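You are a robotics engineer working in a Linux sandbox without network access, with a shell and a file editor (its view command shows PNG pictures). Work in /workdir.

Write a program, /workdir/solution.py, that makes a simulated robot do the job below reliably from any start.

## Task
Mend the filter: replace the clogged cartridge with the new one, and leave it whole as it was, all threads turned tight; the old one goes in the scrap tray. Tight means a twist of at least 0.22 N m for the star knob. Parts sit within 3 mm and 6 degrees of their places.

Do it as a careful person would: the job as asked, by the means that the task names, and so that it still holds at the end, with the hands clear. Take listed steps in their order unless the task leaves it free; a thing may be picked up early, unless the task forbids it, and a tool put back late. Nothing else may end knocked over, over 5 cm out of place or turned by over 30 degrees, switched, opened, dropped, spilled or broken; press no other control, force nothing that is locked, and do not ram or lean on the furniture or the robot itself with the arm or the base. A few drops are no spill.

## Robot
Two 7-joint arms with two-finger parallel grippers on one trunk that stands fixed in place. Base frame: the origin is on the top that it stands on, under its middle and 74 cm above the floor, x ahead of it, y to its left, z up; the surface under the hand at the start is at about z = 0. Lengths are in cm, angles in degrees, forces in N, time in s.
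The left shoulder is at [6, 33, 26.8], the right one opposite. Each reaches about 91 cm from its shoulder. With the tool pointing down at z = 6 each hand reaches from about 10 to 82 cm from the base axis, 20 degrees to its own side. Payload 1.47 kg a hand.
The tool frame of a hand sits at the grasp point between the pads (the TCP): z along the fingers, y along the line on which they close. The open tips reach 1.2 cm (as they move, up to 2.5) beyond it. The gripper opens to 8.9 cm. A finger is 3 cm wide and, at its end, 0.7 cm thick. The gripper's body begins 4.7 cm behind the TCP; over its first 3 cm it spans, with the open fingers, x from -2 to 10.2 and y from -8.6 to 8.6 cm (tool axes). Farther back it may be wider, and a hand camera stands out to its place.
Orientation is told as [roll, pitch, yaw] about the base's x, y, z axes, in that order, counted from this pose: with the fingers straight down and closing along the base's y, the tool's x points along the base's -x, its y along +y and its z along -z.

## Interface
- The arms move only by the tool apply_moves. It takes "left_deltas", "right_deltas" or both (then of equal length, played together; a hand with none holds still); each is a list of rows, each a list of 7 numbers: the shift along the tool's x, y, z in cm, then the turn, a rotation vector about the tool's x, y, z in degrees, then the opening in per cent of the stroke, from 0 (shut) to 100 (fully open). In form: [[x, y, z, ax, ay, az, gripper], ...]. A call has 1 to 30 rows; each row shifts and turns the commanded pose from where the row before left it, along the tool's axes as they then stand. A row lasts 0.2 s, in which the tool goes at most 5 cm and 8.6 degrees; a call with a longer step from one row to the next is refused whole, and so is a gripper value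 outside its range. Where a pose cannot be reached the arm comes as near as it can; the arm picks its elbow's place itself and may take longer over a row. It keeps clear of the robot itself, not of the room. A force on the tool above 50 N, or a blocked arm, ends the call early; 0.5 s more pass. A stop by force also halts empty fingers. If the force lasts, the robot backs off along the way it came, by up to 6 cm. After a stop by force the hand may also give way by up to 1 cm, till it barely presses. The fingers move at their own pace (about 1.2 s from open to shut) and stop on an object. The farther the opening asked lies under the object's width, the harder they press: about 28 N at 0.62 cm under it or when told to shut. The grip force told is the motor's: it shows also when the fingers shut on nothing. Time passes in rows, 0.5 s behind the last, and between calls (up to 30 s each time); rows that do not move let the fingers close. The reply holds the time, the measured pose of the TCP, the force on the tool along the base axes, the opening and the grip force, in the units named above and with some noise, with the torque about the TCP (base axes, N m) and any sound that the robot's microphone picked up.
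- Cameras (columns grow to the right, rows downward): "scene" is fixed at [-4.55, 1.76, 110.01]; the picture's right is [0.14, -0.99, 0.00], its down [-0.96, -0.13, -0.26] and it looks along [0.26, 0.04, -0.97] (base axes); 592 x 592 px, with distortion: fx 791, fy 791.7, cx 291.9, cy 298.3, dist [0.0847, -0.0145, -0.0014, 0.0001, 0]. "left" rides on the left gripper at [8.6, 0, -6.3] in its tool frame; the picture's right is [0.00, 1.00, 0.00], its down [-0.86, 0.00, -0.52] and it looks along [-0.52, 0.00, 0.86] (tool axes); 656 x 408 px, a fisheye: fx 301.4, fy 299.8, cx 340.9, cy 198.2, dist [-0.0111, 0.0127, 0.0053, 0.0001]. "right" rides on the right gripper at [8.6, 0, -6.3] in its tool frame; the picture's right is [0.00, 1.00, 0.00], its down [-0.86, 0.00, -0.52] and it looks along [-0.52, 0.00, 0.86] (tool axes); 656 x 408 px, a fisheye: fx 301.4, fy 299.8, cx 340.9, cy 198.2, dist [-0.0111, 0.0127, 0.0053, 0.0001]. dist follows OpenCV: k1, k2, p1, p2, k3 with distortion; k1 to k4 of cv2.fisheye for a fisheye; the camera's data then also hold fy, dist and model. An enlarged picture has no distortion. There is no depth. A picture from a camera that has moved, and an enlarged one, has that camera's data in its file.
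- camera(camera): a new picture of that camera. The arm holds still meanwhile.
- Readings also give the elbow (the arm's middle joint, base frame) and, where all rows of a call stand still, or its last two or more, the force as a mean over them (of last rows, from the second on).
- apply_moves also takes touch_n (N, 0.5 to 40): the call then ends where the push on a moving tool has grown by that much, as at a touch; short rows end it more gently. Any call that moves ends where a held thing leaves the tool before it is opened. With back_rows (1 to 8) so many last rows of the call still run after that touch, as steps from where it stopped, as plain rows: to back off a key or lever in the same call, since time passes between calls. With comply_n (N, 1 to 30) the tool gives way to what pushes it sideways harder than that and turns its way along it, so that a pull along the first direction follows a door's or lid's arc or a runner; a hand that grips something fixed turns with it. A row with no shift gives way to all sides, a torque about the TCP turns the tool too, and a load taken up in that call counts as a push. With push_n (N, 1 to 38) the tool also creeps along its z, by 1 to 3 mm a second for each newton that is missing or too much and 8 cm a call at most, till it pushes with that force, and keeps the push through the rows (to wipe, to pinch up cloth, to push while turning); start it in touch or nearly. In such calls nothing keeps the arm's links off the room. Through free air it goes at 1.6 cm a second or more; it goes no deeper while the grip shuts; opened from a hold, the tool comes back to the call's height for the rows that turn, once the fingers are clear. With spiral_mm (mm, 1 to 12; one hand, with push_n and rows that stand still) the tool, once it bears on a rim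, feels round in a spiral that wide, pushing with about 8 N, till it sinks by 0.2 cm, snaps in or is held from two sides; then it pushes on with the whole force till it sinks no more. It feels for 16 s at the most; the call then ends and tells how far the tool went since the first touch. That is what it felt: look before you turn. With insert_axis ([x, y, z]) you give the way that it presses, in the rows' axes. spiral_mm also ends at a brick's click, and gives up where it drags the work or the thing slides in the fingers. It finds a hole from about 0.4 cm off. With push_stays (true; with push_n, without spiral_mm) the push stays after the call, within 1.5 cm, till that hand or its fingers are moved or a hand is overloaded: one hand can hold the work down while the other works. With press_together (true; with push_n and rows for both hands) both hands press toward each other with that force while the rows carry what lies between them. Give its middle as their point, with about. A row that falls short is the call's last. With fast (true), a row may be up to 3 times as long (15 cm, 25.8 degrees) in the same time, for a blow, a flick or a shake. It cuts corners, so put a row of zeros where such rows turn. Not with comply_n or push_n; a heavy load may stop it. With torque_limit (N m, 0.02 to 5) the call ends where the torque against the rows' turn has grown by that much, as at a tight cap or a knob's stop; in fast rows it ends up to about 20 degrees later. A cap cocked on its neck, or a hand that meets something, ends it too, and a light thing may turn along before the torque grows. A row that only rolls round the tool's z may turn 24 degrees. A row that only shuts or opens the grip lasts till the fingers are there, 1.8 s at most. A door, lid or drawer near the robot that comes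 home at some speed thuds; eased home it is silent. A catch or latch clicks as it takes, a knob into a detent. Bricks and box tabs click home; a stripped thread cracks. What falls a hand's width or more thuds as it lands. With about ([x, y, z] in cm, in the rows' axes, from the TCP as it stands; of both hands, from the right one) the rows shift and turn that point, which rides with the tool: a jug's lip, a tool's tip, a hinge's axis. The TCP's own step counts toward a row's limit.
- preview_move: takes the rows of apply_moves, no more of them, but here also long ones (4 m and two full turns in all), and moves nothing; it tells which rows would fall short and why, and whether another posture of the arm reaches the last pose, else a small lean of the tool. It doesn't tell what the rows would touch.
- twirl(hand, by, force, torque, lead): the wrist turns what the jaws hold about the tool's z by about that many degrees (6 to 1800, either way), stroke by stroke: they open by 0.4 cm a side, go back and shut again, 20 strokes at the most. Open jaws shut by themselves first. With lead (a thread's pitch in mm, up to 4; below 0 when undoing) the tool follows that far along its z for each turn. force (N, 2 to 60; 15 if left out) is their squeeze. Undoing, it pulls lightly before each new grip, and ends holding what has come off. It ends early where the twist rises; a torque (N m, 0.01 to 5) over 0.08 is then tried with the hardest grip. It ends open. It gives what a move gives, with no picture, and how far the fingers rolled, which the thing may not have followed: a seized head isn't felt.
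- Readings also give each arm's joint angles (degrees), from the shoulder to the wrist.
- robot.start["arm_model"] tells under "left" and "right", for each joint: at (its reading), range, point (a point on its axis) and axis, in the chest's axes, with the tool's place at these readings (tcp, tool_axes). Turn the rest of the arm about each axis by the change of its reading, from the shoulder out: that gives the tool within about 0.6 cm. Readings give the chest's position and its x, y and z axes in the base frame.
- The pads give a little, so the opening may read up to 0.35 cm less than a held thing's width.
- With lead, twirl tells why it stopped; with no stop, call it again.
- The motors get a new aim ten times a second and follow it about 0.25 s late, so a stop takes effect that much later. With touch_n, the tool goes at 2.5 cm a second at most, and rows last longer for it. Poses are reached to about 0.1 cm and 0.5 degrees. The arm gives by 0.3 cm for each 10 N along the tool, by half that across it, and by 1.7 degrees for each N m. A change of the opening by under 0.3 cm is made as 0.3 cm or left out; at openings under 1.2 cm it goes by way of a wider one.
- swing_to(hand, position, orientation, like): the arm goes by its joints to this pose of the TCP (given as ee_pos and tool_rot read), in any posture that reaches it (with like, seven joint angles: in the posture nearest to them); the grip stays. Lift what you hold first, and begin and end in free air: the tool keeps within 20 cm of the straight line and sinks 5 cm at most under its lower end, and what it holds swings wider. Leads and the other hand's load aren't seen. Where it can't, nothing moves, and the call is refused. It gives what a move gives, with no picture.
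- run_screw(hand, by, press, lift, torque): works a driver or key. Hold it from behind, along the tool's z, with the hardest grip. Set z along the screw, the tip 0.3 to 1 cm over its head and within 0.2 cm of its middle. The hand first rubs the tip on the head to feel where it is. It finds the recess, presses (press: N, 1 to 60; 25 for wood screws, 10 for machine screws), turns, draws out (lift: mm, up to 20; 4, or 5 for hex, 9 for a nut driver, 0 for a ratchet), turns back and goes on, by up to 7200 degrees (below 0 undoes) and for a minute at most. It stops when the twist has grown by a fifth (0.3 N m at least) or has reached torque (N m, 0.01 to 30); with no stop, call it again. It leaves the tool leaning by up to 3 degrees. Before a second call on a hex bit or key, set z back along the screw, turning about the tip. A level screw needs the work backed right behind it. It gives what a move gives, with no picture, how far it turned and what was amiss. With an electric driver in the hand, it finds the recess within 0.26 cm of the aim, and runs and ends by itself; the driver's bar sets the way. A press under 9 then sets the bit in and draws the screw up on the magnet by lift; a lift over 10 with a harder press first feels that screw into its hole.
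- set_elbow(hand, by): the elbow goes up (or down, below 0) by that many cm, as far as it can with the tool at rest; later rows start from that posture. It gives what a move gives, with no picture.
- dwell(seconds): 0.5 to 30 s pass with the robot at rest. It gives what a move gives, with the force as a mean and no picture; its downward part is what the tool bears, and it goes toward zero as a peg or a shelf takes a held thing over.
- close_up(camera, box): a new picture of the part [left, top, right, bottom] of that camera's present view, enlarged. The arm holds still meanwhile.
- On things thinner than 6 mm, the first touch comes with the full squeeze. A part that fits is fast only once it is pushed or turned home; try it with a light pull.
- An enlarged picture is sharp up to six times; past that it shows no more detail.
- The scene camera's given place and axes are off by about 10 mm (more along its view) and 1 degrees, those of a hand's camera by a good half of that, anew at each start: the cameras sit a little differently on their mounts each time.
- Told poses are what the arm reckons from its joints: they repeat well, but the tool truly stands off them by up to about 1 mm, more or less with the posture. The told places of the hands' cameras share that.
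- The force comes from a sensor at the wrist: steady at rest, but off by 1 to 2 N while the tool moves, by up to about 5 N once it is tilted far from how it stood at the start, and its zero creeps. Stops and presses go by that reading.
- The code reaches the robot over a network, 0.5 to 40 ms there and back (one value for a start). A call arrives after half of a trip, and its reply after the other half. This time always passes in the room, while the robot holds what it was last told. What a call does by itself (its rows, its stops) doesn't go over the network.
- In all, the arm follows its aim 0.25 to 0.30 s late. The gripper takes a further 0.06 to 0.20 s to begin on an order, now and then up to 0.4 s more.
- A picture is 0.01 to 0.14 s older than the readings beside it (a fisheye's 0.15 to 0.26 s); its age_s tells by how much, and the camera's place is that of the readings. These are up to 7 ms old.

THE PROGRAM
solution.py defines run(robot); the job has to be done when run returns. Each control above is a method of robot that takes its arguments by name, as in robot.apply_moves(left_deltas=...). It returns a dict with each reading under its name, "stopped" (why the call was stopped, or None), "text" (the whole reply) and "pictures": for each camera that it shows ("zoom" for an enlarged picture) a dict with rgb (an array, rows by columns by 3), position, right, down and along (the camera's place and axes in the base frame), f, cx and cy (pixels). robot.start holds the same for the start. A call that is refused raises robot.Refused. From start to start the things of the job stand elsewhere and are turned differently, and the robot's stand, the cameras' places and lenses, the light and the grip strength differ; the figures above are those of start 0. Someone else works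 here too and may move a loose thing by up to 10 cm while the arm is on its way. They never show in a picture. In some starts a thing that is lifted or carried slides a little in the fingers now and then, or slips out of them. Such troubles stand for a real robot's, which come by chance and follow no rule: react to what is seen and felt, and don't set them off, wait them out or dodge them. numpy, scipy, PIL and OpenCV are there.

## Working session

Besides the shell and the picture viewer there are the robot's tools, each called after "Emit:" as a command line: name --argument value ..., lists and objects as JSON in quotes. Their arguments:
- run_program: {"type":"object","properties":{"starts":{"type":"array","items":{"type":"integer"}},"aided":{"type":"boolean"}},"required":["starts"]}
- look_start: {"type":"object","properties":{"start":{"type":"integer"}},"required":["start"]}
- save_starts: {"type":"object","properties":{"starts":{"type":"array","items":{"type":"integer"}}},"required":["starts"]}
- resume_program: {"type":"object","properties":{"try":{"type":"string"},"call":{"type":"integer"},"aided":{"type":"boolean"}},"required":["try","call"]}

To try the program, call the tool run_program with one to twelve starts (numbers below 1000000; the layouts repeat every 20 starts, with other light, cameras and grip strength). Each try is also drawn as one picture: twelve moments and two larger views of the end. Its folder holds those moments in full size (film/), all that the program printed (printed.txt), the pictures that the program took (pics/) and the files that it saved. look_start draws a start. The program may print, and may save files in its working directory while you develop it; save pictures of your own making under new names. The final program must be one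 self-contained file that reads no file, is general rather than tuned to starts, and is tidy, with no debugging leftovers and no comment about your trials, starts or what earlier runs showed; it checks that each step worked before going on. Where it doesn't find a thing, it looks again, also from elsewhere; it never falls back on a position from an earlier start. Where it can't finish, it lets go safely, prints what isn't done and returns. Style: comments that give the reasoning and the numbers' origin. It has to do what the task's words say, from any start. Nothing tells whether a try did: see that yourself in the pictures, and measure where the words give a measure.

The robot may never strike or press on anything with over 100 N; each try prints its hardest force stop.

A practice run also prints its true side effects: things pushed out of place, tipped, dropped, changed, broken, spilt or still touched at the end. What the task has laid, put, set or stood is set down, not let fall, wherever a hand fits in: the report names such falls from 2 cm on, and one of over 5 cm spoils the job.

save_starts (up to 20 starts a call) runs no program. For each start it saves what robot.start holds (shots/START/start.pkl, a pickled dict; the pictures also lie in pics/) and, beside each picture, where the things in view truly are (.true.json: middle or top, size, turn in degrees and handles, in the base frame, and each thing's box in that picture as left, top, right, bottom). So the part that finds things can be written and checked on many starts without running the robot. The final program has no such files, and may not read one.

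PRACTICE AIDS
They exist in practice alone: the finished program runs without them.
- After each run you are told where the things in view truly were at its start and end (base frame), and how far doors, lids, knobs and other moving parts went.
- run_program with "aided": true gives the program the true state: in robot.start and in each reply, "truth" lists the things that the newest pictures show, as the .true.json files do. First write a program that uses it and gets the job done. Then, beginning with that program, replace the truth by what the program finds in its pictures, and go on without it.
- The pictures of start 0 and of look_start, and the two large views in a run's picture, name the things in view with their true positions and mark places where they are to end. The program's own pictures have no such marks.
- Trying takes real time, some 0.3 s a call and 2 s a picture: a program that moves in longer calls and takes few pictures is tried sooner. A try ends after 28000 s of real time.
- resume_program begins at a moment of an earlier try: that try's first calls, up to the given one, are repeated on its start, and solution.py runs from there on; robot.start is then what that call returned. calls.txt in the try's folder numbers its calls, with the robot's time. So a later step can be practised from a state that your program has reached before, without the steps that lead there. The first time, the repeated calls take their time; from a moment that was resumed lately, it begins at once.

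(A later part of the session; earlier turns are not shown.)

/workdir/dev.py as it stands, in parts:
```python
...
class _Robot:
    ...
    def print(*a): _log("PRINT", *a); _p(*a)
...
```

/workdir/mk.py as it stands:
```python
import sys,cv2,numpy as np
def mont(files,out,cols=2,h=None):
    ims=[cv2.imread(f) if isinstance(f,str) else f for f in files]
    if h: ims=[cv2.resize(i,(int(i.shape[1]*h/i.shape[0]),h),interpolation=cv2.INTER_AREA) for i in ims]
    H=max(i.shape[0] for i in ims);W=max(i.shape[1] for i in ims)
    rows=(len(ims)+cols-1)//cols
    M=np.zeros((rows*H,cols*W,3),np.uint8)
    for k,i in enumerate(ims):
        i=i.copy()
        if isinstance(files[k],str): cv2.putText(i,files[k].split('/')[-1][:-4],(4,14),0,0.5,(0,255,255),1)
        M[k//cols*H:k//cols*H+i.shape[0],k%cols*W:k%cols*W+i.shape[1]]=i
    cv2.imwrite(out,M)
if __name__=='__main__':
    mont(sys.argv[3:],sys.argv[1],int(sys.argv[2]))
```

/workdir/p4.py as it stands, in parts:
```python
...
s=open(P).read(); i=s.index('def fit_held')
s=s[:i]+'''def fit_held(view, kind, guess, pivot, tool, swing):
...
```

Emit:
run_program --starts '[196,197,198,199,200,201,202,203,204,205,206,207]'

```text
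start 196: the program ran to its end; ended at 1483 s after 494 calls; force stops 0; side effects: none; picture: runs/054_start196/film.png
truly, at the start (base frame, cm): cartridge middle [33.1, 22.2, 3.2], turned 134.0 degrees; filter cover middle [29.0, 2.0, 7.7], turned -90.0 degrees; star knob middle [29.0, 8.2, 12.0], turned -90.0 degrees; star knob middle [29.0, -4.2, 12.0], turned -90.0 degrees; clogged cartridge middle [29.0, 2.0, 6.2], turned -90.0 degrees; scrap tray top [26.7, -27.1, 0.4], turned -50.0 degrees; scrap tray middle [26.7, -27.1, 1.5], turned -50.0 degrees; leaflet middle [60.9, 11.3, 13.3], turned -90.0 degrees
truly, at the end (base frame, cm): cartridge middle [29.0, 2.0, 6.2], turned 64.0 degrees; filter cover middle [29.0, 1.9, 7.7], turned -90.0 degrees; star knob middle [29.0, -4.2, 12.0], turned 148.0 degrees; clogged cartridge middle [27.1, -26.9, 3.6], turned -137.0 degrees; scrap tray top [26.7, -27.1, 0.4], turned -50.0 degrees

start 197: the program ran to its end; ended at 2088 s after 770 calls; force stops 0; side effects: none; picture: runs/054_start197/film.png
truly, at the start (base frame, cm): cartridge middle [30.0, 29.1, 3.2], turned 19.0 degrees; filter cover middle [24.0, -3.0, 7.7], turned -90.0 degrees; star knob middle [24.0, 3.2, 12.0], turned -90.0 degrees; star knob middle [24.0, -9.2, 12.0], turned -90.0 degrees; clogged cartridge middle [24.0, -3.0, 6.2], turned -90.0 degrees; scrap tray top [29.5, -31.1, 0.4], turned -111.0 degrees; leaflet middle [46.4, 3.8, 13.3], turned -85.0 degrees; scrap tray middle [29.5, -31.1, 1.5], turned -111.0 degrees
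truly, at the end (base frame, cm): cartridge middle [24.0, -3.0, 6.2], turned -71.0 degrees; filter cover middle [24.0, -3.0, 7.7], turned -90.0 degrees; star knob middle [24.0, 3.2, 12.0], turned 159.0 degrees; star knob middle [24.0, -9.2, 12.0], turned 141.0 degrees; clogged cartridge middle [29.0, -31.1, 3.6], turned -147.0 degrees; scrap tray top [29.5, -31.1, 0.4], turned -111.0 degrees

start 198: the program ran to its end; ended at 1535 s after 527 calls; force stops 0; side effects: none; picture: runs/054_start198/film.png
truly, at the start (base frame, cm): cartridge middle [16.7, 23.1, 3.2], turned -67.0 degrees; filter cover middle [24.0, -8.0, 7.7], turned -90.0 degrees; star knob middle [24.0, -1.8, 12.0], turned -90.0 degrees; star knob middle [24.0, -14.2, 12.0], turned -90.0 degrees; clogged cartridge middle [24.0, -8.0, 6.2], turned -90.0 degrees; scrap tray top [24.7, -32.1, 0.4], turned -97.0 degrees; leaflet middle [58.8, 3.4, 13.3], turned -88.0 degrees; scrap tray middle [24.7, -32.1, 1.5], turned -97.0 degrees
truly, at the end (base frame, cm): cartridge middle [24.0, -8.0, 6.2], turned -114.0 degrees; filter cover middle [24.0, -7.9, 7.7], turned -90.0 degrees; star knob middle [24.0, -1.8, 12.0], turned -118.0 degrees; star knob middle [24.0, -14.2, 12.0], turned -118.0 degrees; clogged cartridge middle [27.2, -32.0, 3.6], turned -147.0 degrees; scrap tray top [24.7, -32.1, 0.4], turned -97.0 degrees

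start 199: the program ran to its end; ended at 1972 s after 647 calls; force stops 0; side effects: none; picture: runs/054_start199/film.png
truly, at the start (base frame, cm): cartridge middle [22.4, 25.1, 3.2], turned -44.0 degrees; filter cover middle [29.0, 2.0, 7.7], turned -90.0 degrees; star knob middle [29.0, 8.2, 12.0], turned -90.0 degrees; star knob middle [29.0, -4.2, 12.0], turned -90.0 degrees; clogged cartridge middle [29.0, 2.0, 6.2], turned -90.0 degrees; scrap tray top [29.0, -21.8, 0.4], turned -83.0 degrees; scrap tray middle [29.0, -21.8, 1.5], turned -83.0 degrees; leaflet middle [55.8, 3.4, 13.3], turned -97.0 degrees
truly, at the end (base frame, cm): cartridge middle [29.0, 2.0, 6.2], turned -115.0 degrees; filter cover middle [29.0, 2.0, 7.7], turned -90.0 degrees; star knob middle [29.0, 8.2, 12.0], turned 60.0 degrees; star knob middle [29.0, -4.2, 12.0], turned -125.0 degrees; clogged cartridge middle [29.0, -21.9, 3.6], turned -121.0 degrees; scrap tray top [29.0, -21.8, 0.4], turned -83.0 degrees

start 200: the program ran to its end; ended at 1448 s after 475 calls; force stops 0; side effects: none; picture: runs/054_start200/film.png
truly, at the start (base frame, cm): cartridge middle [34.2, 32.8, 3.2], turned 28.0 degrees; filter cover middle [29.0, 12.0, 7.7], turned -90.0 degrees; star knob middle [29.0, 18.2, 12.0], turned -90.0 degrees; star knob middle [29.0, 5.8, 12.0], turned -90.0 degrees; clogged cartridge middle [29.0, 12.0, 6.2], turned -90.0 degrees; scrap tray top [21.6, -13.9, 0.4], turned -72.0 degrees; leaflet middle [54.5, 0.7, 13.3], turned -73.0 degrees; scrap tray middle [21.6, -13.9, 1.5], turned -72.0 degrees
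truly, at the end (base frame, cm): cartridge middle [29.0, 12.0, 6.2], turned -61.0 degrees; filter cover middle [29.0, 12.0, 7.7], turned -90.0 degrees; star knob middle [29.0, 18.2, 12.0], turned 64.0 degrees; star knob middle [29.0, 5.8, 12.0], turned 59.0 degrees; clogged cartridge middle [21.0, -14.0, 3.6], turned -119.0 degrees; scrap tray top [21.6, -13.9, 0.4], turned -72.0 degrees; white strainer block middle [25.5, -80.5, 0.7], turned -90.0 degrees

start 201: the program ran to its end; ended at 1490 s after 484 calls; force stops 0; side effects: none; picture: runs/054_start201/film.png
truly, at the start (base frame, cm): cartridge middle [23.1, -16.8, 3.2], turned 68.0 degrees; filter cover middle [53.0, -6.0, 7.7], turned 0.0 degrees; star knob middle [46.8, -6.0, 12.0], turned 0.0 degrees; star knob middle [59.2, -6.0, 12.0], turned 0.0 degrees; clogged cartridge middle [53.0, -6.0, 6.2], turned 0.0 degrees; scrap tray top [73.2, -16.0, 0.4], turned -26.0 degrees; leaflet middle [59.2, 23.1, 13.3], turned 18.0 degrees
truly, at the end (base frame, cm): cartridge middle [53.0, -6.0, 6.2], turned 28.0 degrees; filter cover middle [53.0, -6.0, 7.7], turned 0.0 degrees; star knob middle [46.8, -6.0, 12.0], turned 126.0 degrees; star knob middle [59.2, -6.0, 12.0], turned 161.0 degrees; clogged cartridge middle [70.0, -17.0, 3.6], turned -6.0 degrees; scrap tray top [73.2, -16.0, 0.4], turned -26.0 degrees

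start 202: the program ran to its end; ended at 1698 s after 608 calls; force stops 0; side effects: none; picture: runs/054_start202/film.png
truly, at the start (base frame, cm): cartridge middle [23.3, 11.6, 3.2], turned -44.0 degrees; filter cover middle [29.0, -3.0, 7.7], turned -90.0 degrees; star knob middle [29.0, 3.2, 12.0], turned -90.0 degrees; star knob middle [29.0, -9.2, 12.0], turned -90.0 degrees; clogged cartridge middle [29.0, -3.0, 6.2], turned -90.0 degrees; scrap tray top [33.7, -29.1, 0.4], turned -92.0 degrees; scrap tray middle [33.7, -29.1, 1.5], turned -92.0 degrees; leaflet middle [59.2, -13.3, 13.3], turned -98.0 degrees
truly, at the end (base frame, cm): cartridge middle [29.0, -3.0, 6.2], turned -14.0 degrees; filter cover middle [29.1, -3.0, 7.7], turned -90.0 degrees; star knob middle [29.0, 3.2, 12.0], turned 151.0 degrees; star knob middle [29.0, -9.2, 12.0], turned 8.0 degrees; clogged cartridge middle [33.0, -30.0, 3.6], turned -144.0 degrees; scrap tray top [33.7, -29.1, 0.4], turned -92.0 degrees

start 203: the program ran to its end; ended at 1481 s after 484 calls; force stops 0; side effects: none; picture: runs/054_start203/film.png
truly, at the start (base frame, cm): cartridge middle [36.2, 16.7, 3.2], turned 149.0 degrees; filter cover middle [24.0, 7.0, 7.7], turned -90.0 degrees; star knob middle [24.0, 13.2, 12.0], turned -90.0 degrees; star knob middle [24.0, 0.8, 12.0], turned -90.0 degrees; clogged cartridge middle [24.0, 7.0, 6.2], turned -90.0 degrees; scrap tray top [19.9, -18.3, 0.4], turned -101.0 degrees; leaflet middle [56.8, 10.9, 13.3], turned -84.0 degrees; scrap tray middle [19.9, -18.3, 1.5], turned -101.0 degrees
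truly, at the end (base frame, cm): cartridge middle [24.0, 7.0, 6.2], turned 79.0 degrees; filter cover middle [24.0, 7.0, 7.7], turned -90.0 degrees; star knob middle [24.0, 13.2, 12.0], turned 63.0 degrees; star knob middle [24.0, 0.8, 12.0], turned 73.0 degrees; clogged cartridge middle [20.2, -16.9, 3.6], turned -103.0 degrees; scrap tray top [19.9, -18.3, 0.4], turned -101.0 degrees; white strainer block middle [20.5, -85.5, 0.7], turned -90.0 degrees

start 204: the program ran to its end; ended at 1449 s after 475 calls; force stops 0; side effects: none; picture: runs/054_start204/film.png
truly, at the start (base frame, cm): cartridge middle [37.0, 27.9, 3.2], turned -174.0 degrees; filter cover middle [29.0, 12.0, 7.7], turned -90.0 degrees; star knob middle [29.0, 18.2, 12.0], turned -90.0 degrees; star knob middle [29.0, 5.8, 12.0], turned -90.0 degrees; clogged cartridge middle [29.0, 12.0, 6.2], turned -90.0 degrees; scrap tray top [20.6, -15.0, 0.4], turned -84.0 degrees; leaflet middle [58.3, 17.3, 13.3], turned -107.0 degrees; scrap tray middle [20.6, -15.0, 1.5], turned -84.0 degrees
truly, at the end (base frame, cm): cartridge middle [29.0, 12.0, 6.2], turned 97.0 degrees; filter cover middle [29.0, 12.0, 7.7], turned -90.0 degrees; star knob middle [29.0, 18.2, 12.0], turned 57.0 degrees; star knob middle [29.0, 5.8, 12.0], turned 65.0 degrees; clogged cartridge middle [19.9, -13.8, 3.6], turned -99.0 degrees; scrap tray top [20.6, -15.0, 0.4], turned -84.0 degrees; white strainer block middle [25.5, -80.5, 0.7], turned -90.0 degrees

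start 205: the program ran to its end; ended at 1497 s after 507 calls; force stops 0; side effects: none; picture: runs/054_start205/film.png
truly, at the start (base frame, cm): cartridge middle [17.3, 10.7, 3.2], turned 130.0 degrees; filter cover middle [29.0, 2.0, 7.7], turned -90.0 degrees; star knob middle [29.0, 8.2, 12.0], turned -90.0 degrees; star knob middle [29.0, -4.2, 12.0], turned -90.0 degrees; clogged cartridge middle [29.0, 2.0, 6.2], turned -90.0 degrees; scrap tray top [22.2, -25.7, 0.4], turned -67.0 degrees; leaflet middle [54.1, 2.2, 13.3], turned -105.0 degrees; scrap tray middle [22.2, -25.7, 1.5], turned -67.0 degrees
truly, at the end (base frame, cm): cartridge middle [29.0, 2.0, 6.2], turned 140.0 degrees; filter cover middle [29.0, 1.9, 7.7], turned -90.0 degrees; star knob middle [29.0, 8.2, 12.0], turned 28.0 degrees; star knob middle [29.0, -4.2, 12.0], turned 61.0 degrees; clogged cartridge middle [24.9, -25.0, 3.6], turned -127.0 degrees; scrap tray top [22.2, -25.7, 0.4], turned -67.0 degrees

start 206: the program ran to its end; ended at 1570 s after 550 calls; force stops 0; side effects: none; picture: runs/054_start206/film.png
truly, at the start (base frame, cm): cartridge middle [23.3, 28.2, 3.2], turned -108.0 degrees; filter cover middle [29.0, 12.0, 7.7], turned -90.0 degrees; star knob middle [29.0, 18.2, 12.0], turned -90.0 degrees; star knob middle [29.0, 5.8, 12.0], turned -90.0 degrees; clogged cartridge middle [29.0, 12.0, 6.2], turned -90.0 degrees; scrap tray top [17.4, -15.0, 0.4], turned -74.0 degrees; leaflet middle [56.2, 1.3, 13.3], turned -98.0 degrees; scrap tray middle [17.4, -15.0, 1.5], turned -74.0 degrees
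truly, at the end (base frame, cm): cartridge middle [29.0, 12.0, 6.2], turned 170.0 degrees; filter cover middle [29.0, 12.0, 7.6], turned -90.0 degrees; star knob middle [29.0, 18.2, 12.0], turned 56.0 degrees; star knob middle [29.0, 5.8, 12.0], turned 36.0 degrees; clogged cartridge middle [18.1, -14.8, 3.6], turned -91.0 degrees; scrap tray top [17.4, -15.0, 0.4], turned -74.0 degrees; white strainer block middle [25.5, -80.5, 0.7], turned -90.0 degrees

start 207: the program ran to its end; ended at 1437 s after 470 calls; force stops 0; side effects: none; picture: runs/054_start207/film.png
truly, at the start (base frame, cm): cartridge middle [24.0, 44.7, 3.2], turned -17.0 degrees; filter cover middle [29.0, 12.0, 7.7], turned -90.0 degrees; star knob middle [29.0, 18.2, 12.0], turned -90.0 degrees; star knob middle [29.0, 5.8, 12.0], turned -90.0 degrees; clogged cartridge middle [29.0, 12.0, 6.2], turned -90.0 degrees; scrap tray top [30.3, -7.6, 0.4], turned -87.0 degrees; leaflet middle [61.5, 21.0, 13.3], turned -85.0 degrees; scrap tray middle [30.3, -7.6, 1.5], turned -87.0 degrees
truly, at the end (base frame, cm): cartridge middle [29.0, 12.0, 6.2], turned -146.0 degrees; filter cover middle [29.0, 12.0, 7.7], turned -90.0 degrees; star knob middle [29.0, 18.2, 12.0], turned 70.0 degrees; star knob middle [29.0, 5.8, 12.0], turned 42.0 degrees; clogged cartridge middle [31.0, -8.0, 3.6], turned -110.0 degrees; white strainer block middle [25.5, -80.5, 0.7], turned -90.0 degrees
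```

```bash
cd /workdir && cmp solution.py final_b.py && echo same && cat lastz.py && ls && ls tries 2>/dev/null | tail -30
```

```text
same
import sys,glob,os,cv2,numpy as np
from mk import mont
L=[]
for d in sorted(glob.glob(f'runs/{sys.argv[1]}_start*')):
    P=sorted(glob.glob(d+'/pics/*zoom*.png'),key=lambda p:int(os.path.basename(p).split('_')[0]))
    for p in (P[-3],P[-1]):
        im=(255*(cv2.imread(p)/255.)**0.7).astype(np.uint8); im=cv2.resize(im,(400,400)); cv2.putText(im,d[-3:],(6,34),0,1.2,(0,255,255),3); L.append(im)
    W=[p for p in glob.glob(d+'/pics/*.png') if 'zoom' not in p]
    print(d,len(P),len(W),sum(1 for l in open(d+'/calls.txt') if 'twirl' in l))
mont(L,'v/a.png',6,200)
build.sh
cal.pkl
cal.py
d1.py
dev.py
dl.py
dv.py
e1.py
e2.py
e3.py
e4.py
e5.py
e6.py
e7.py
e8.py
e9.py
ed.py
ev
exp1.py
final_a.py
final_b.py
fl
fs.py
g1.py
g2.py
g3.py
geo.py
hg.py
hs.py
hv.py
ik.py
k1.py
k2.py
lastz.py
lg
lib0.py
mk.py
mkres.py
mont.py
old
ov.py
p1.py
p2.py
p3.py
p4.py
pc.py
pics
r1.py
rc
reach.py
runs
sc.py
shots
sl.py
solution.py
src
start0
t1.py
t10.py
t11.py
t2.py
t3.py
t4.py
t5.py
t6.py
t7.py
t8.py
t9.py
tc.py
tc2.py
tc3.pkl
tc3.py
tc4.py
tf.py
tg.py
th.py
th2.py
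th3.py
th4.py
th5.py
th6.py
th7.py
th8.py
tk.pkl
tk.py
tk2.py
tk3.py
tk4.py
tl
tp.py
tp1.txt
tp2.txt
tq.py
tr1.py
tt.py
v
```

```bash
cd /workdir && python lastz.py 054; cat mk.py; for d in runs/054_start*; do echo $d $(wc -l < $d/calls.txt) $(ls $d/pics/*.png | wc -l) "printed: $(wc -c < $d/printed.txt)"; done; ls runs/054_start196
```

```text
runs/054_start196 66 19 15
runs/054_start197 99 29 16
runs/054_start198 72 20 15
runs/054_start199 91 28 15
runs/054_start200 66 19 15
runs/054_start201 70 19 15
runs/054_start202 80 23 15
runs/054_start203 66 19 15
runs/054_start204 67 19 15
runs/054_start205 70 20 15
runs/054_start206 77 21 15
runs/054_start207 66 19 15
import sys,cv2,numpy as np
def mont(files,out,cols=2,h=None):
    ims=[cv2.imread(f) if isinstance(f,str) else f for f in files]
    if h: ims=[cv2.resize(i,(int(i.shape[1]*h/i.shape[0]),h),interpolation=cv2.INTER_AREA) for i in ims]
    H=max(i.shape[0] for i in ims);W=max(i.shape[1] for i in ims)
    rows=(len(ims)+cols-1)//cols
    M=np.zeros((rows*H,cols*W,3),np.uint8)
    for k,i in enumerate(ims):
        i=i.copy()
        if isinstance(files[k],str): cv2.putText(i,files[k].split('/')[-1][:-4],(4,14),0,0.5,(0,255,255),1)
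        M[k//cols*H:k//cols*H+i.shape[0],k%cols*W:k%cols*W+i.shape[1]]=i
    cv2.imwrite(out,M)
if __name__=='__main__':
    mont(sys.argv[3:],sys.argv[1],int(sys.argv[2]))
runs/054_start196 494 85 printed: 0
runs/054_start197 770 128 printed: 0
runs/054_start198 527 92 printed: 0
runs/054_start199 647 119 printed: 0
runs/054_start200 475 85 printed: 0
runs/054_start201 482 89 printed: 0
runs/054_start202 608 103 printed: 0
runs/054_start203 484 85 printed: 0
runs/054_start204 475 86 printed: 0
runs/054_start205 507 90 printed: 0
runs/054_start206 550 98 printed: 0
runs/054_start207 470 85 printed: 0
calls.txt
film
film.png
pics
printed.txt
solution.py
```

View /workdir/v/a.png

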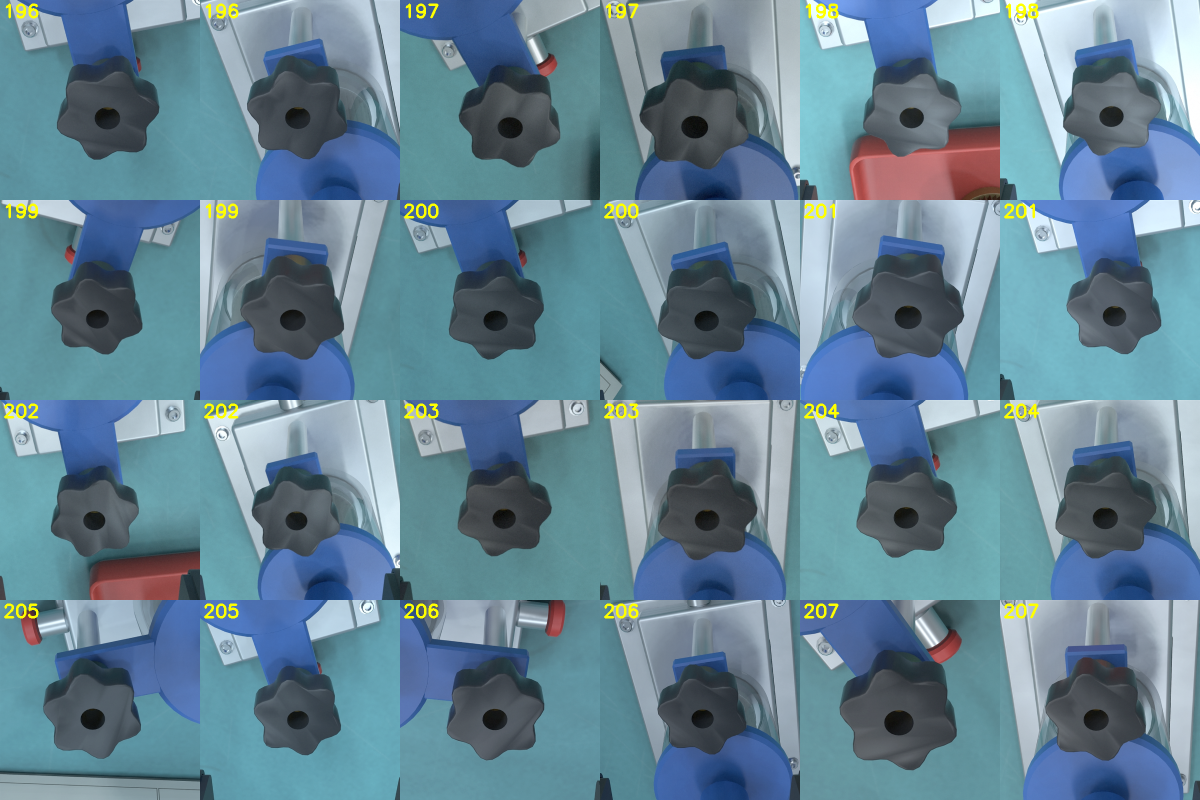

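```bash
cd /workdir && for s in 197 199 202 206 198 205; do python - <<EOF
import glob,os,cv2
from mk import mont
d='runs/054_start$s'
W=sorted([p for p in glob.glob(d+'/pics/*.png') if 'zoom' not in p],key=lambda p:int(os.path.basename(p).split('_')[0]))
mont(W,'v/w$s.png',6,170)
print($s,[os.path.basename(p)[:-4] for p in W])
EOF
done; head -5 runs/054_start197/calls.txt | cut -c1-200
```

```text
197 ['000_scene', '000_left', '000_right', '005_scene', '011_right', '065_right', '071_right', '075_right', '079_right', '134_left', '138_left', '143_left', '147_left', '175_right', '226_right', '260_right', '294_right', '345_right', '357_right', '367_right', '378_right', '399_right', '423_right', '468_right', '513_right', '553_right', '560_right', '577_right', '743_left']
199 ['000_scene', '000_left', '000_right', '005_scene', '011_left', '066_left', '072_left', '076_left', '080_left', '131_right', '135_right', '138_right', '142_right', '168_left', '209_left', '249_left', '261_left', '267_left', '280_left', '286_left', '295_left', '320_left', '366_left', '416_right', '423_right', '440_right', '469_left', '498_left']
202 ['000_scene', '000_left', '000_right', '004_scene', '010_right', '066_right', '072_right', '076_right', '080_right', '132_left', '136_left', '141_left', '145_left', '177_right', '220_right', '235_left', '262_left', '307_left', '348_left', '394_right', '401_right', '419_right', '527_left']
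206 ['000_scene', '000_left', '000_right', '005_scene', '010_left', '066_left', '072_left', '076_left', '081_left', '134_right', '137_right', '141_right', '144_right', '171_left', '215_left', '258_left', '307_right', '315_right', '329_right', '354_left', '398_left']
198 ['000_scene', '000_left', '000_right', '005_scene', '010_right', '064_right', '070_right', '074_right', '079_right', '134_left', '138_left', '143_left', '147_left', '174_right', '217_right', '262_right', '304_right', '311_right', '325_right', '352_left']
205 ['000_scene', '000_left', '000_right', '004_scene', '010_left', '066_left', '077_left', '084_left', '089_left', '145_right', '149_right', '153_right', '156_right', '183_left', '228_left', '267_left', '313_right', '316_right', '323_right', '341_right']
1 0.8 s apply_moves
2 4.3 s swing_to
3 7.8 s swing_to
4 7.8 s camera
5 14.4 s apply_moves
```

View /workdir/v/w197.png

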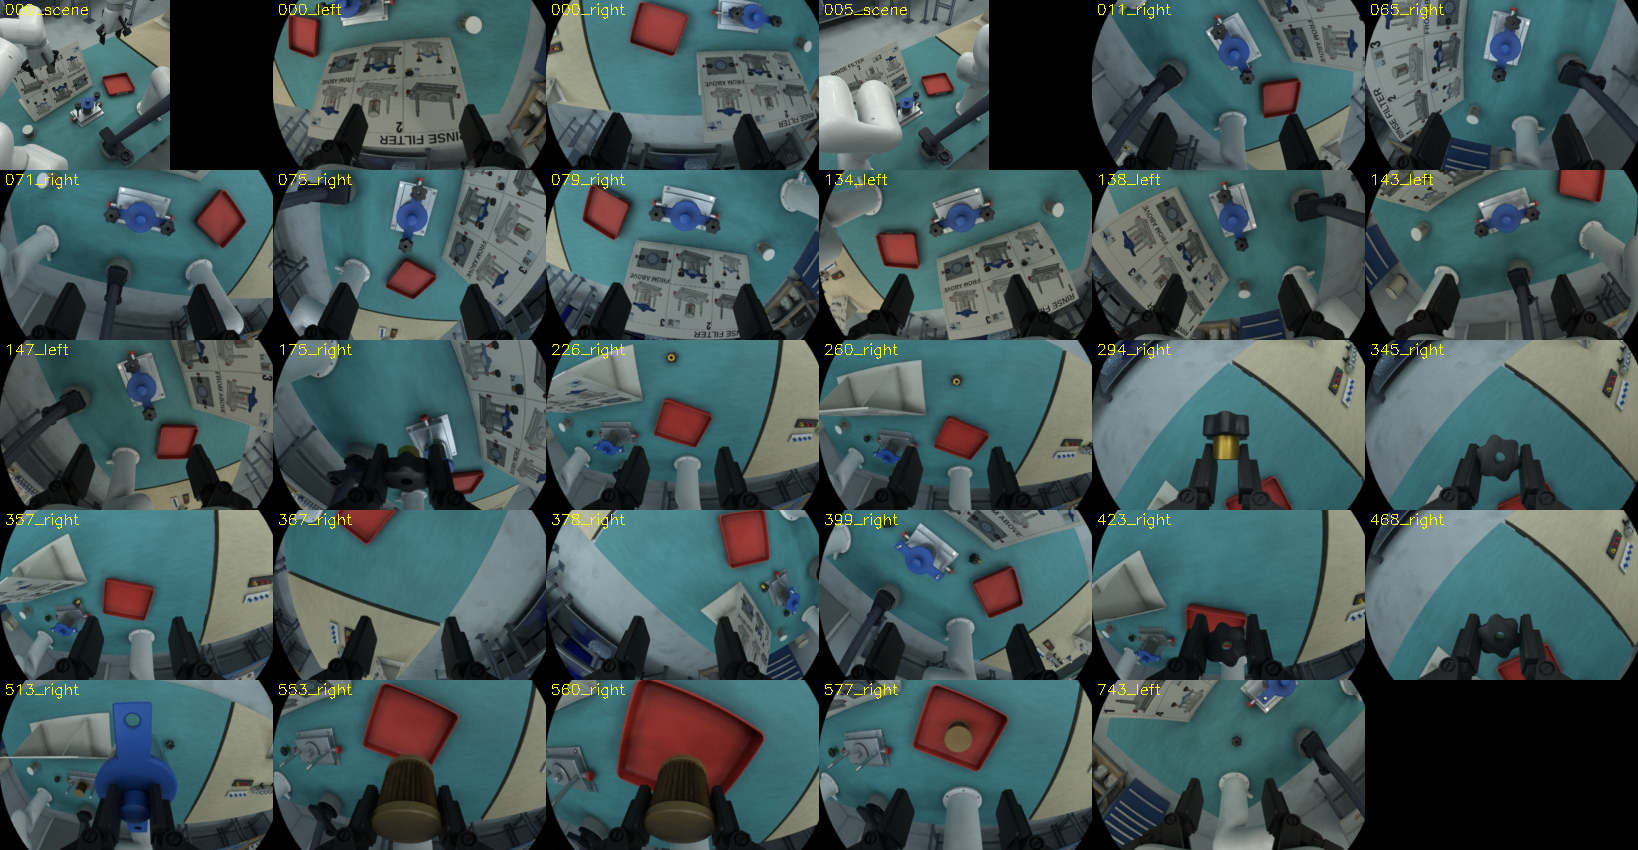

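View /workdir/v/w199.png

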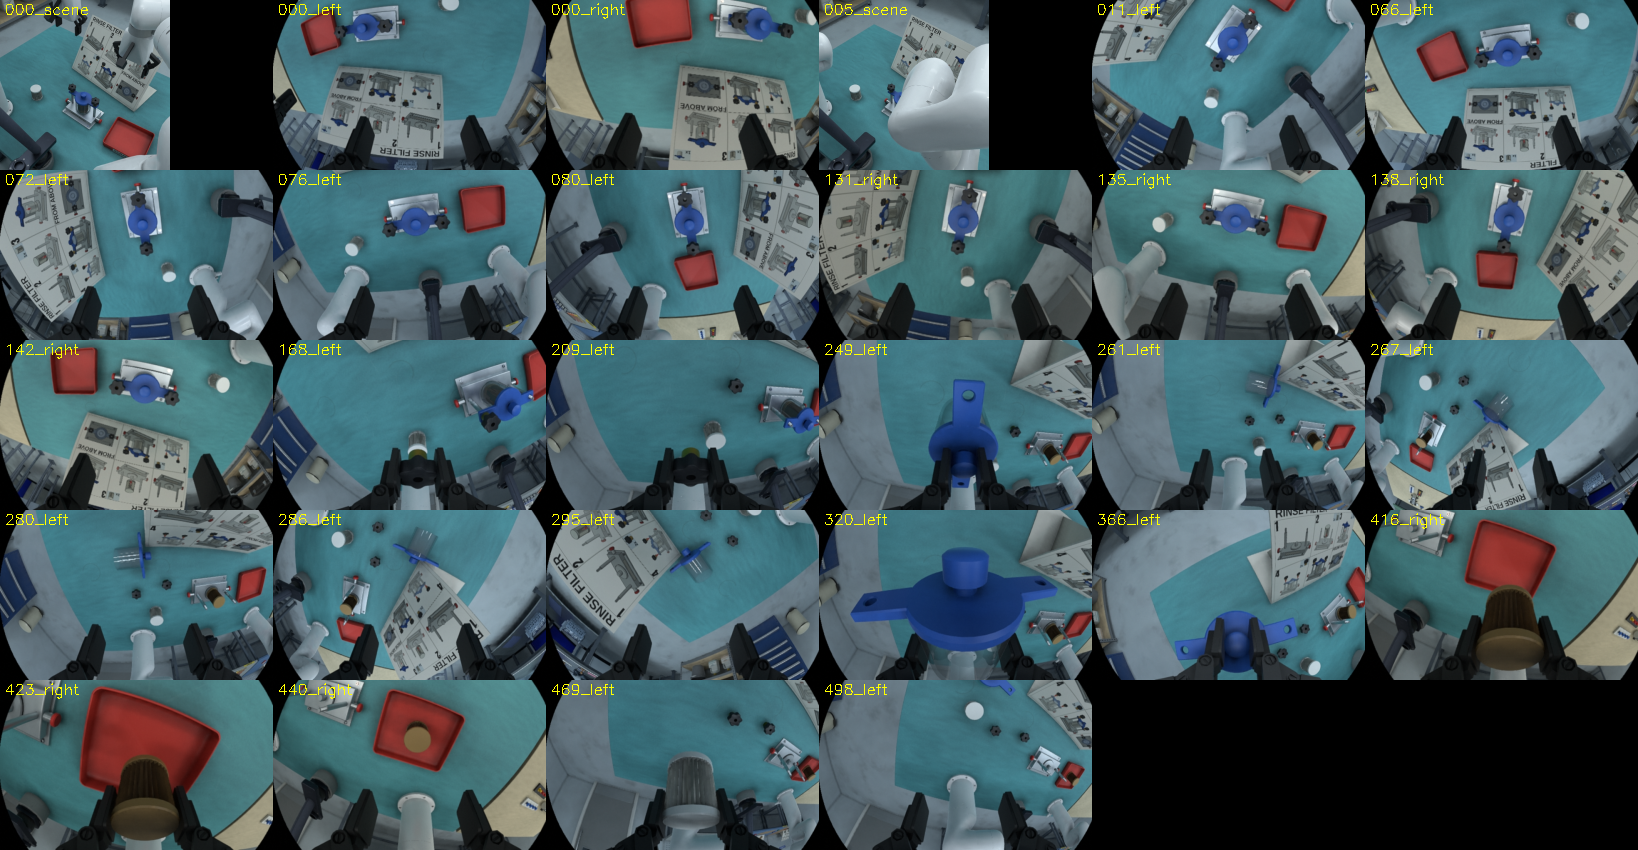

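View /workdir/v/w202.png

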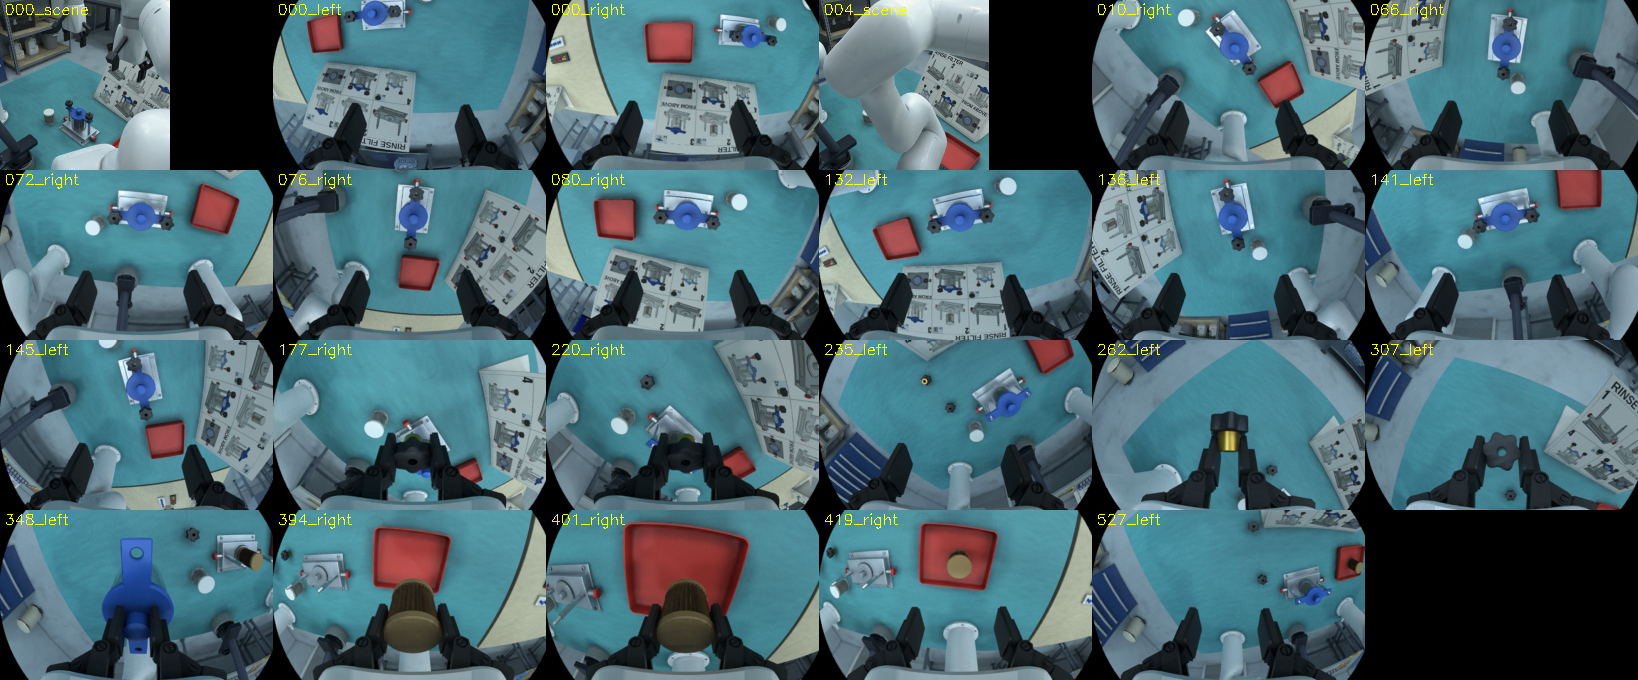

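View /workdir/v/w206.png

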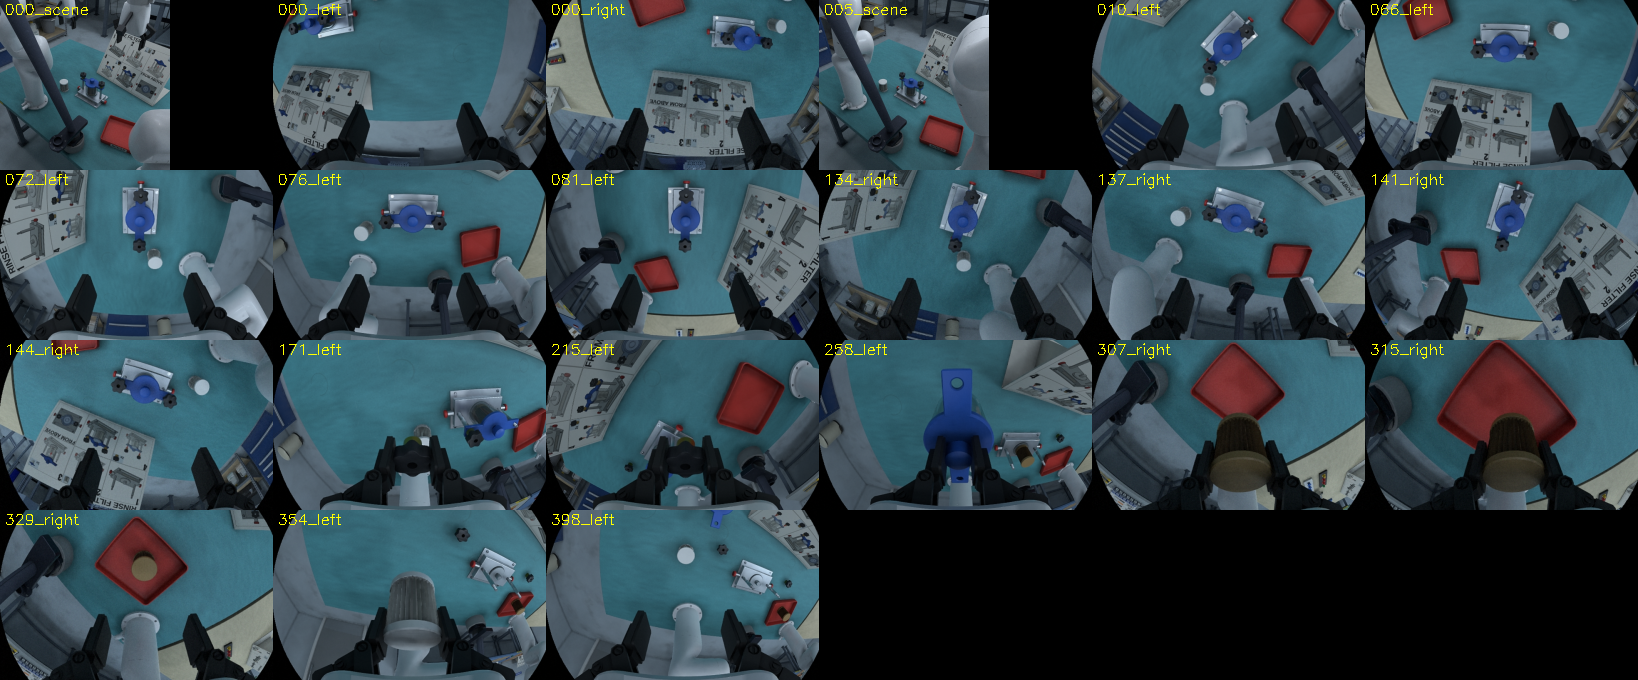

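View /workdir/v/w198.png

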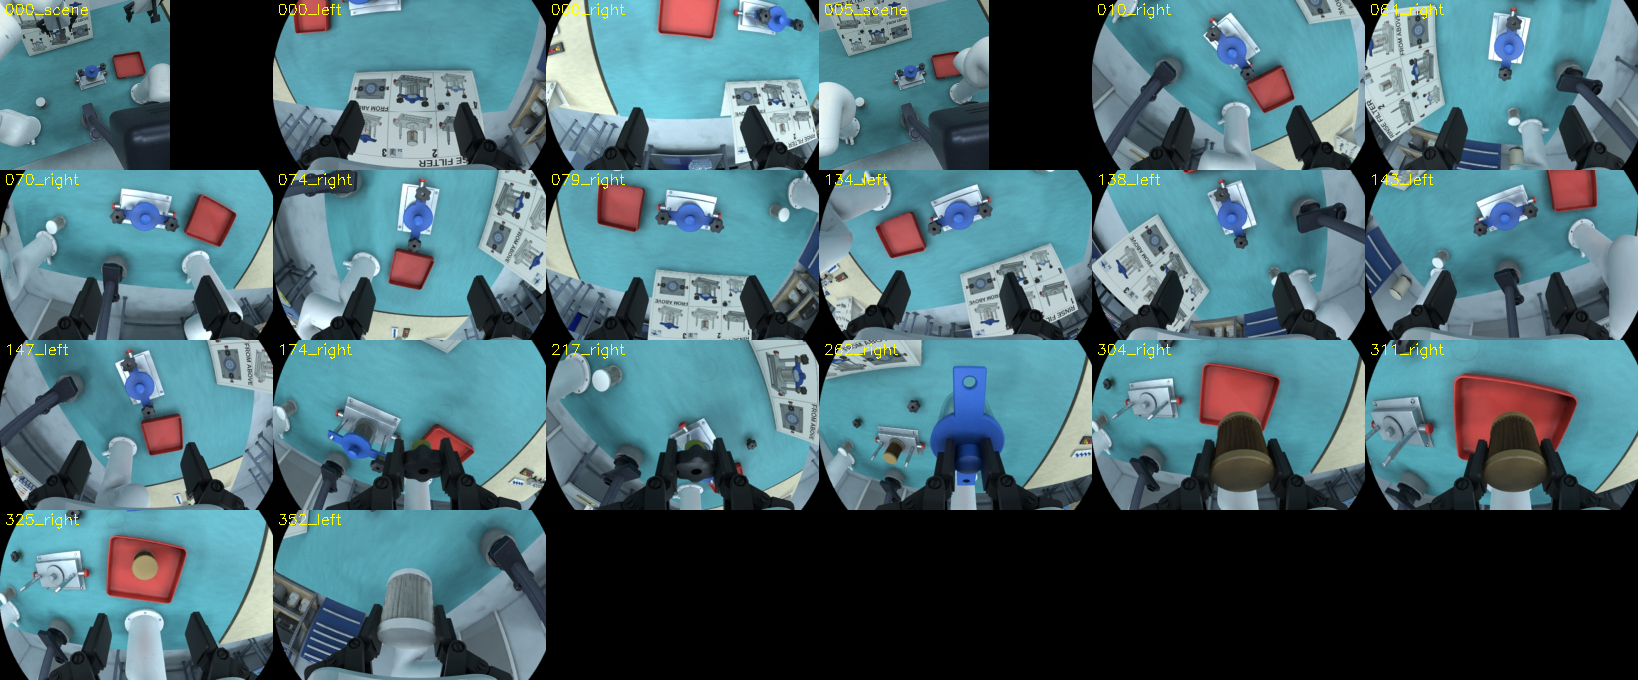

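View /workdir/v/w205.png

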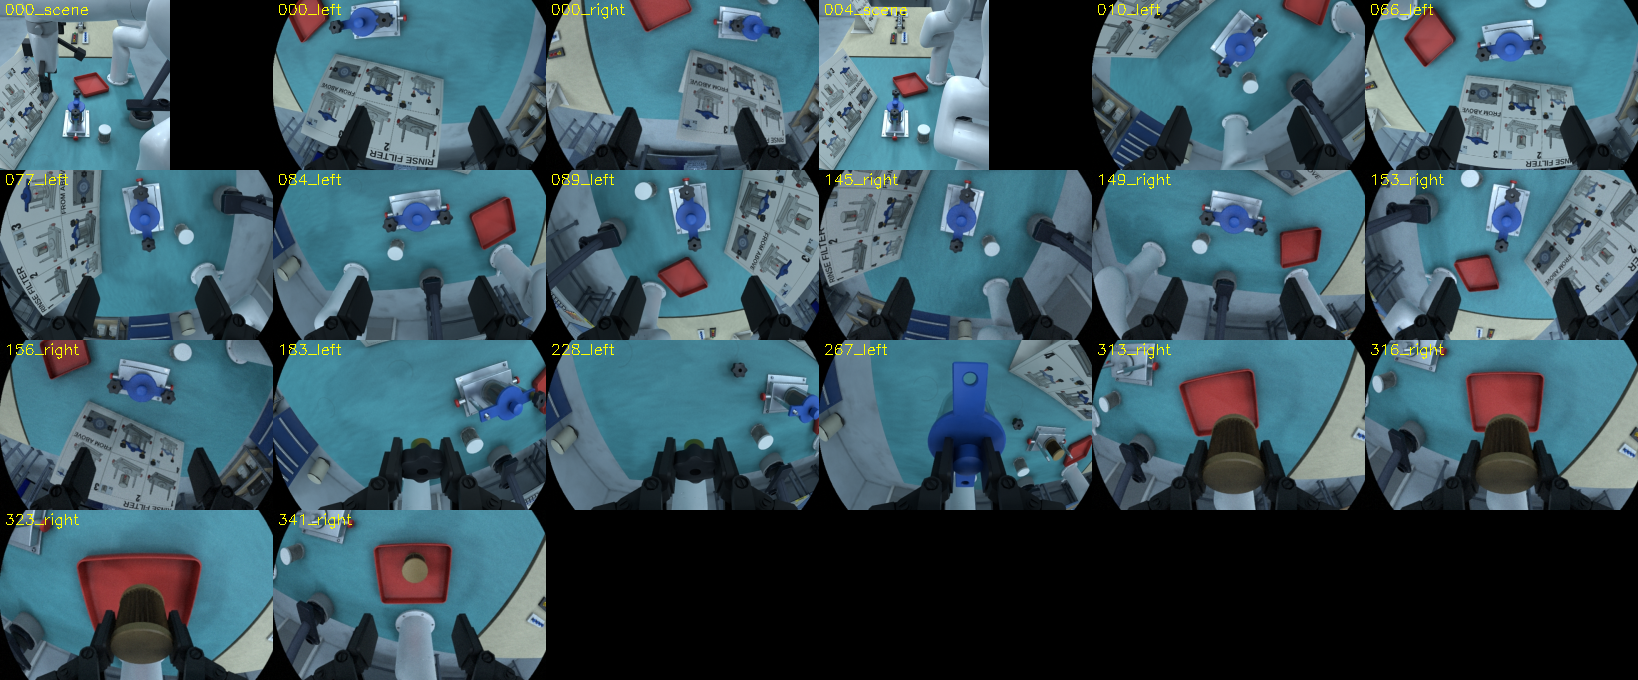

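```bash
cd /workdir && python -m py_compile solution.py && cmp solution.py runs/054_start196/solution.py && echo "identical to the tried file"; grep -nE "open\(|pickle|imwrite|truth|np\.load|np\.save" solution.py | head; grep -niE "start [0-9]|trial|earlier run|debug|practice" solution.py | head
```

```text
identical to the tried file
```

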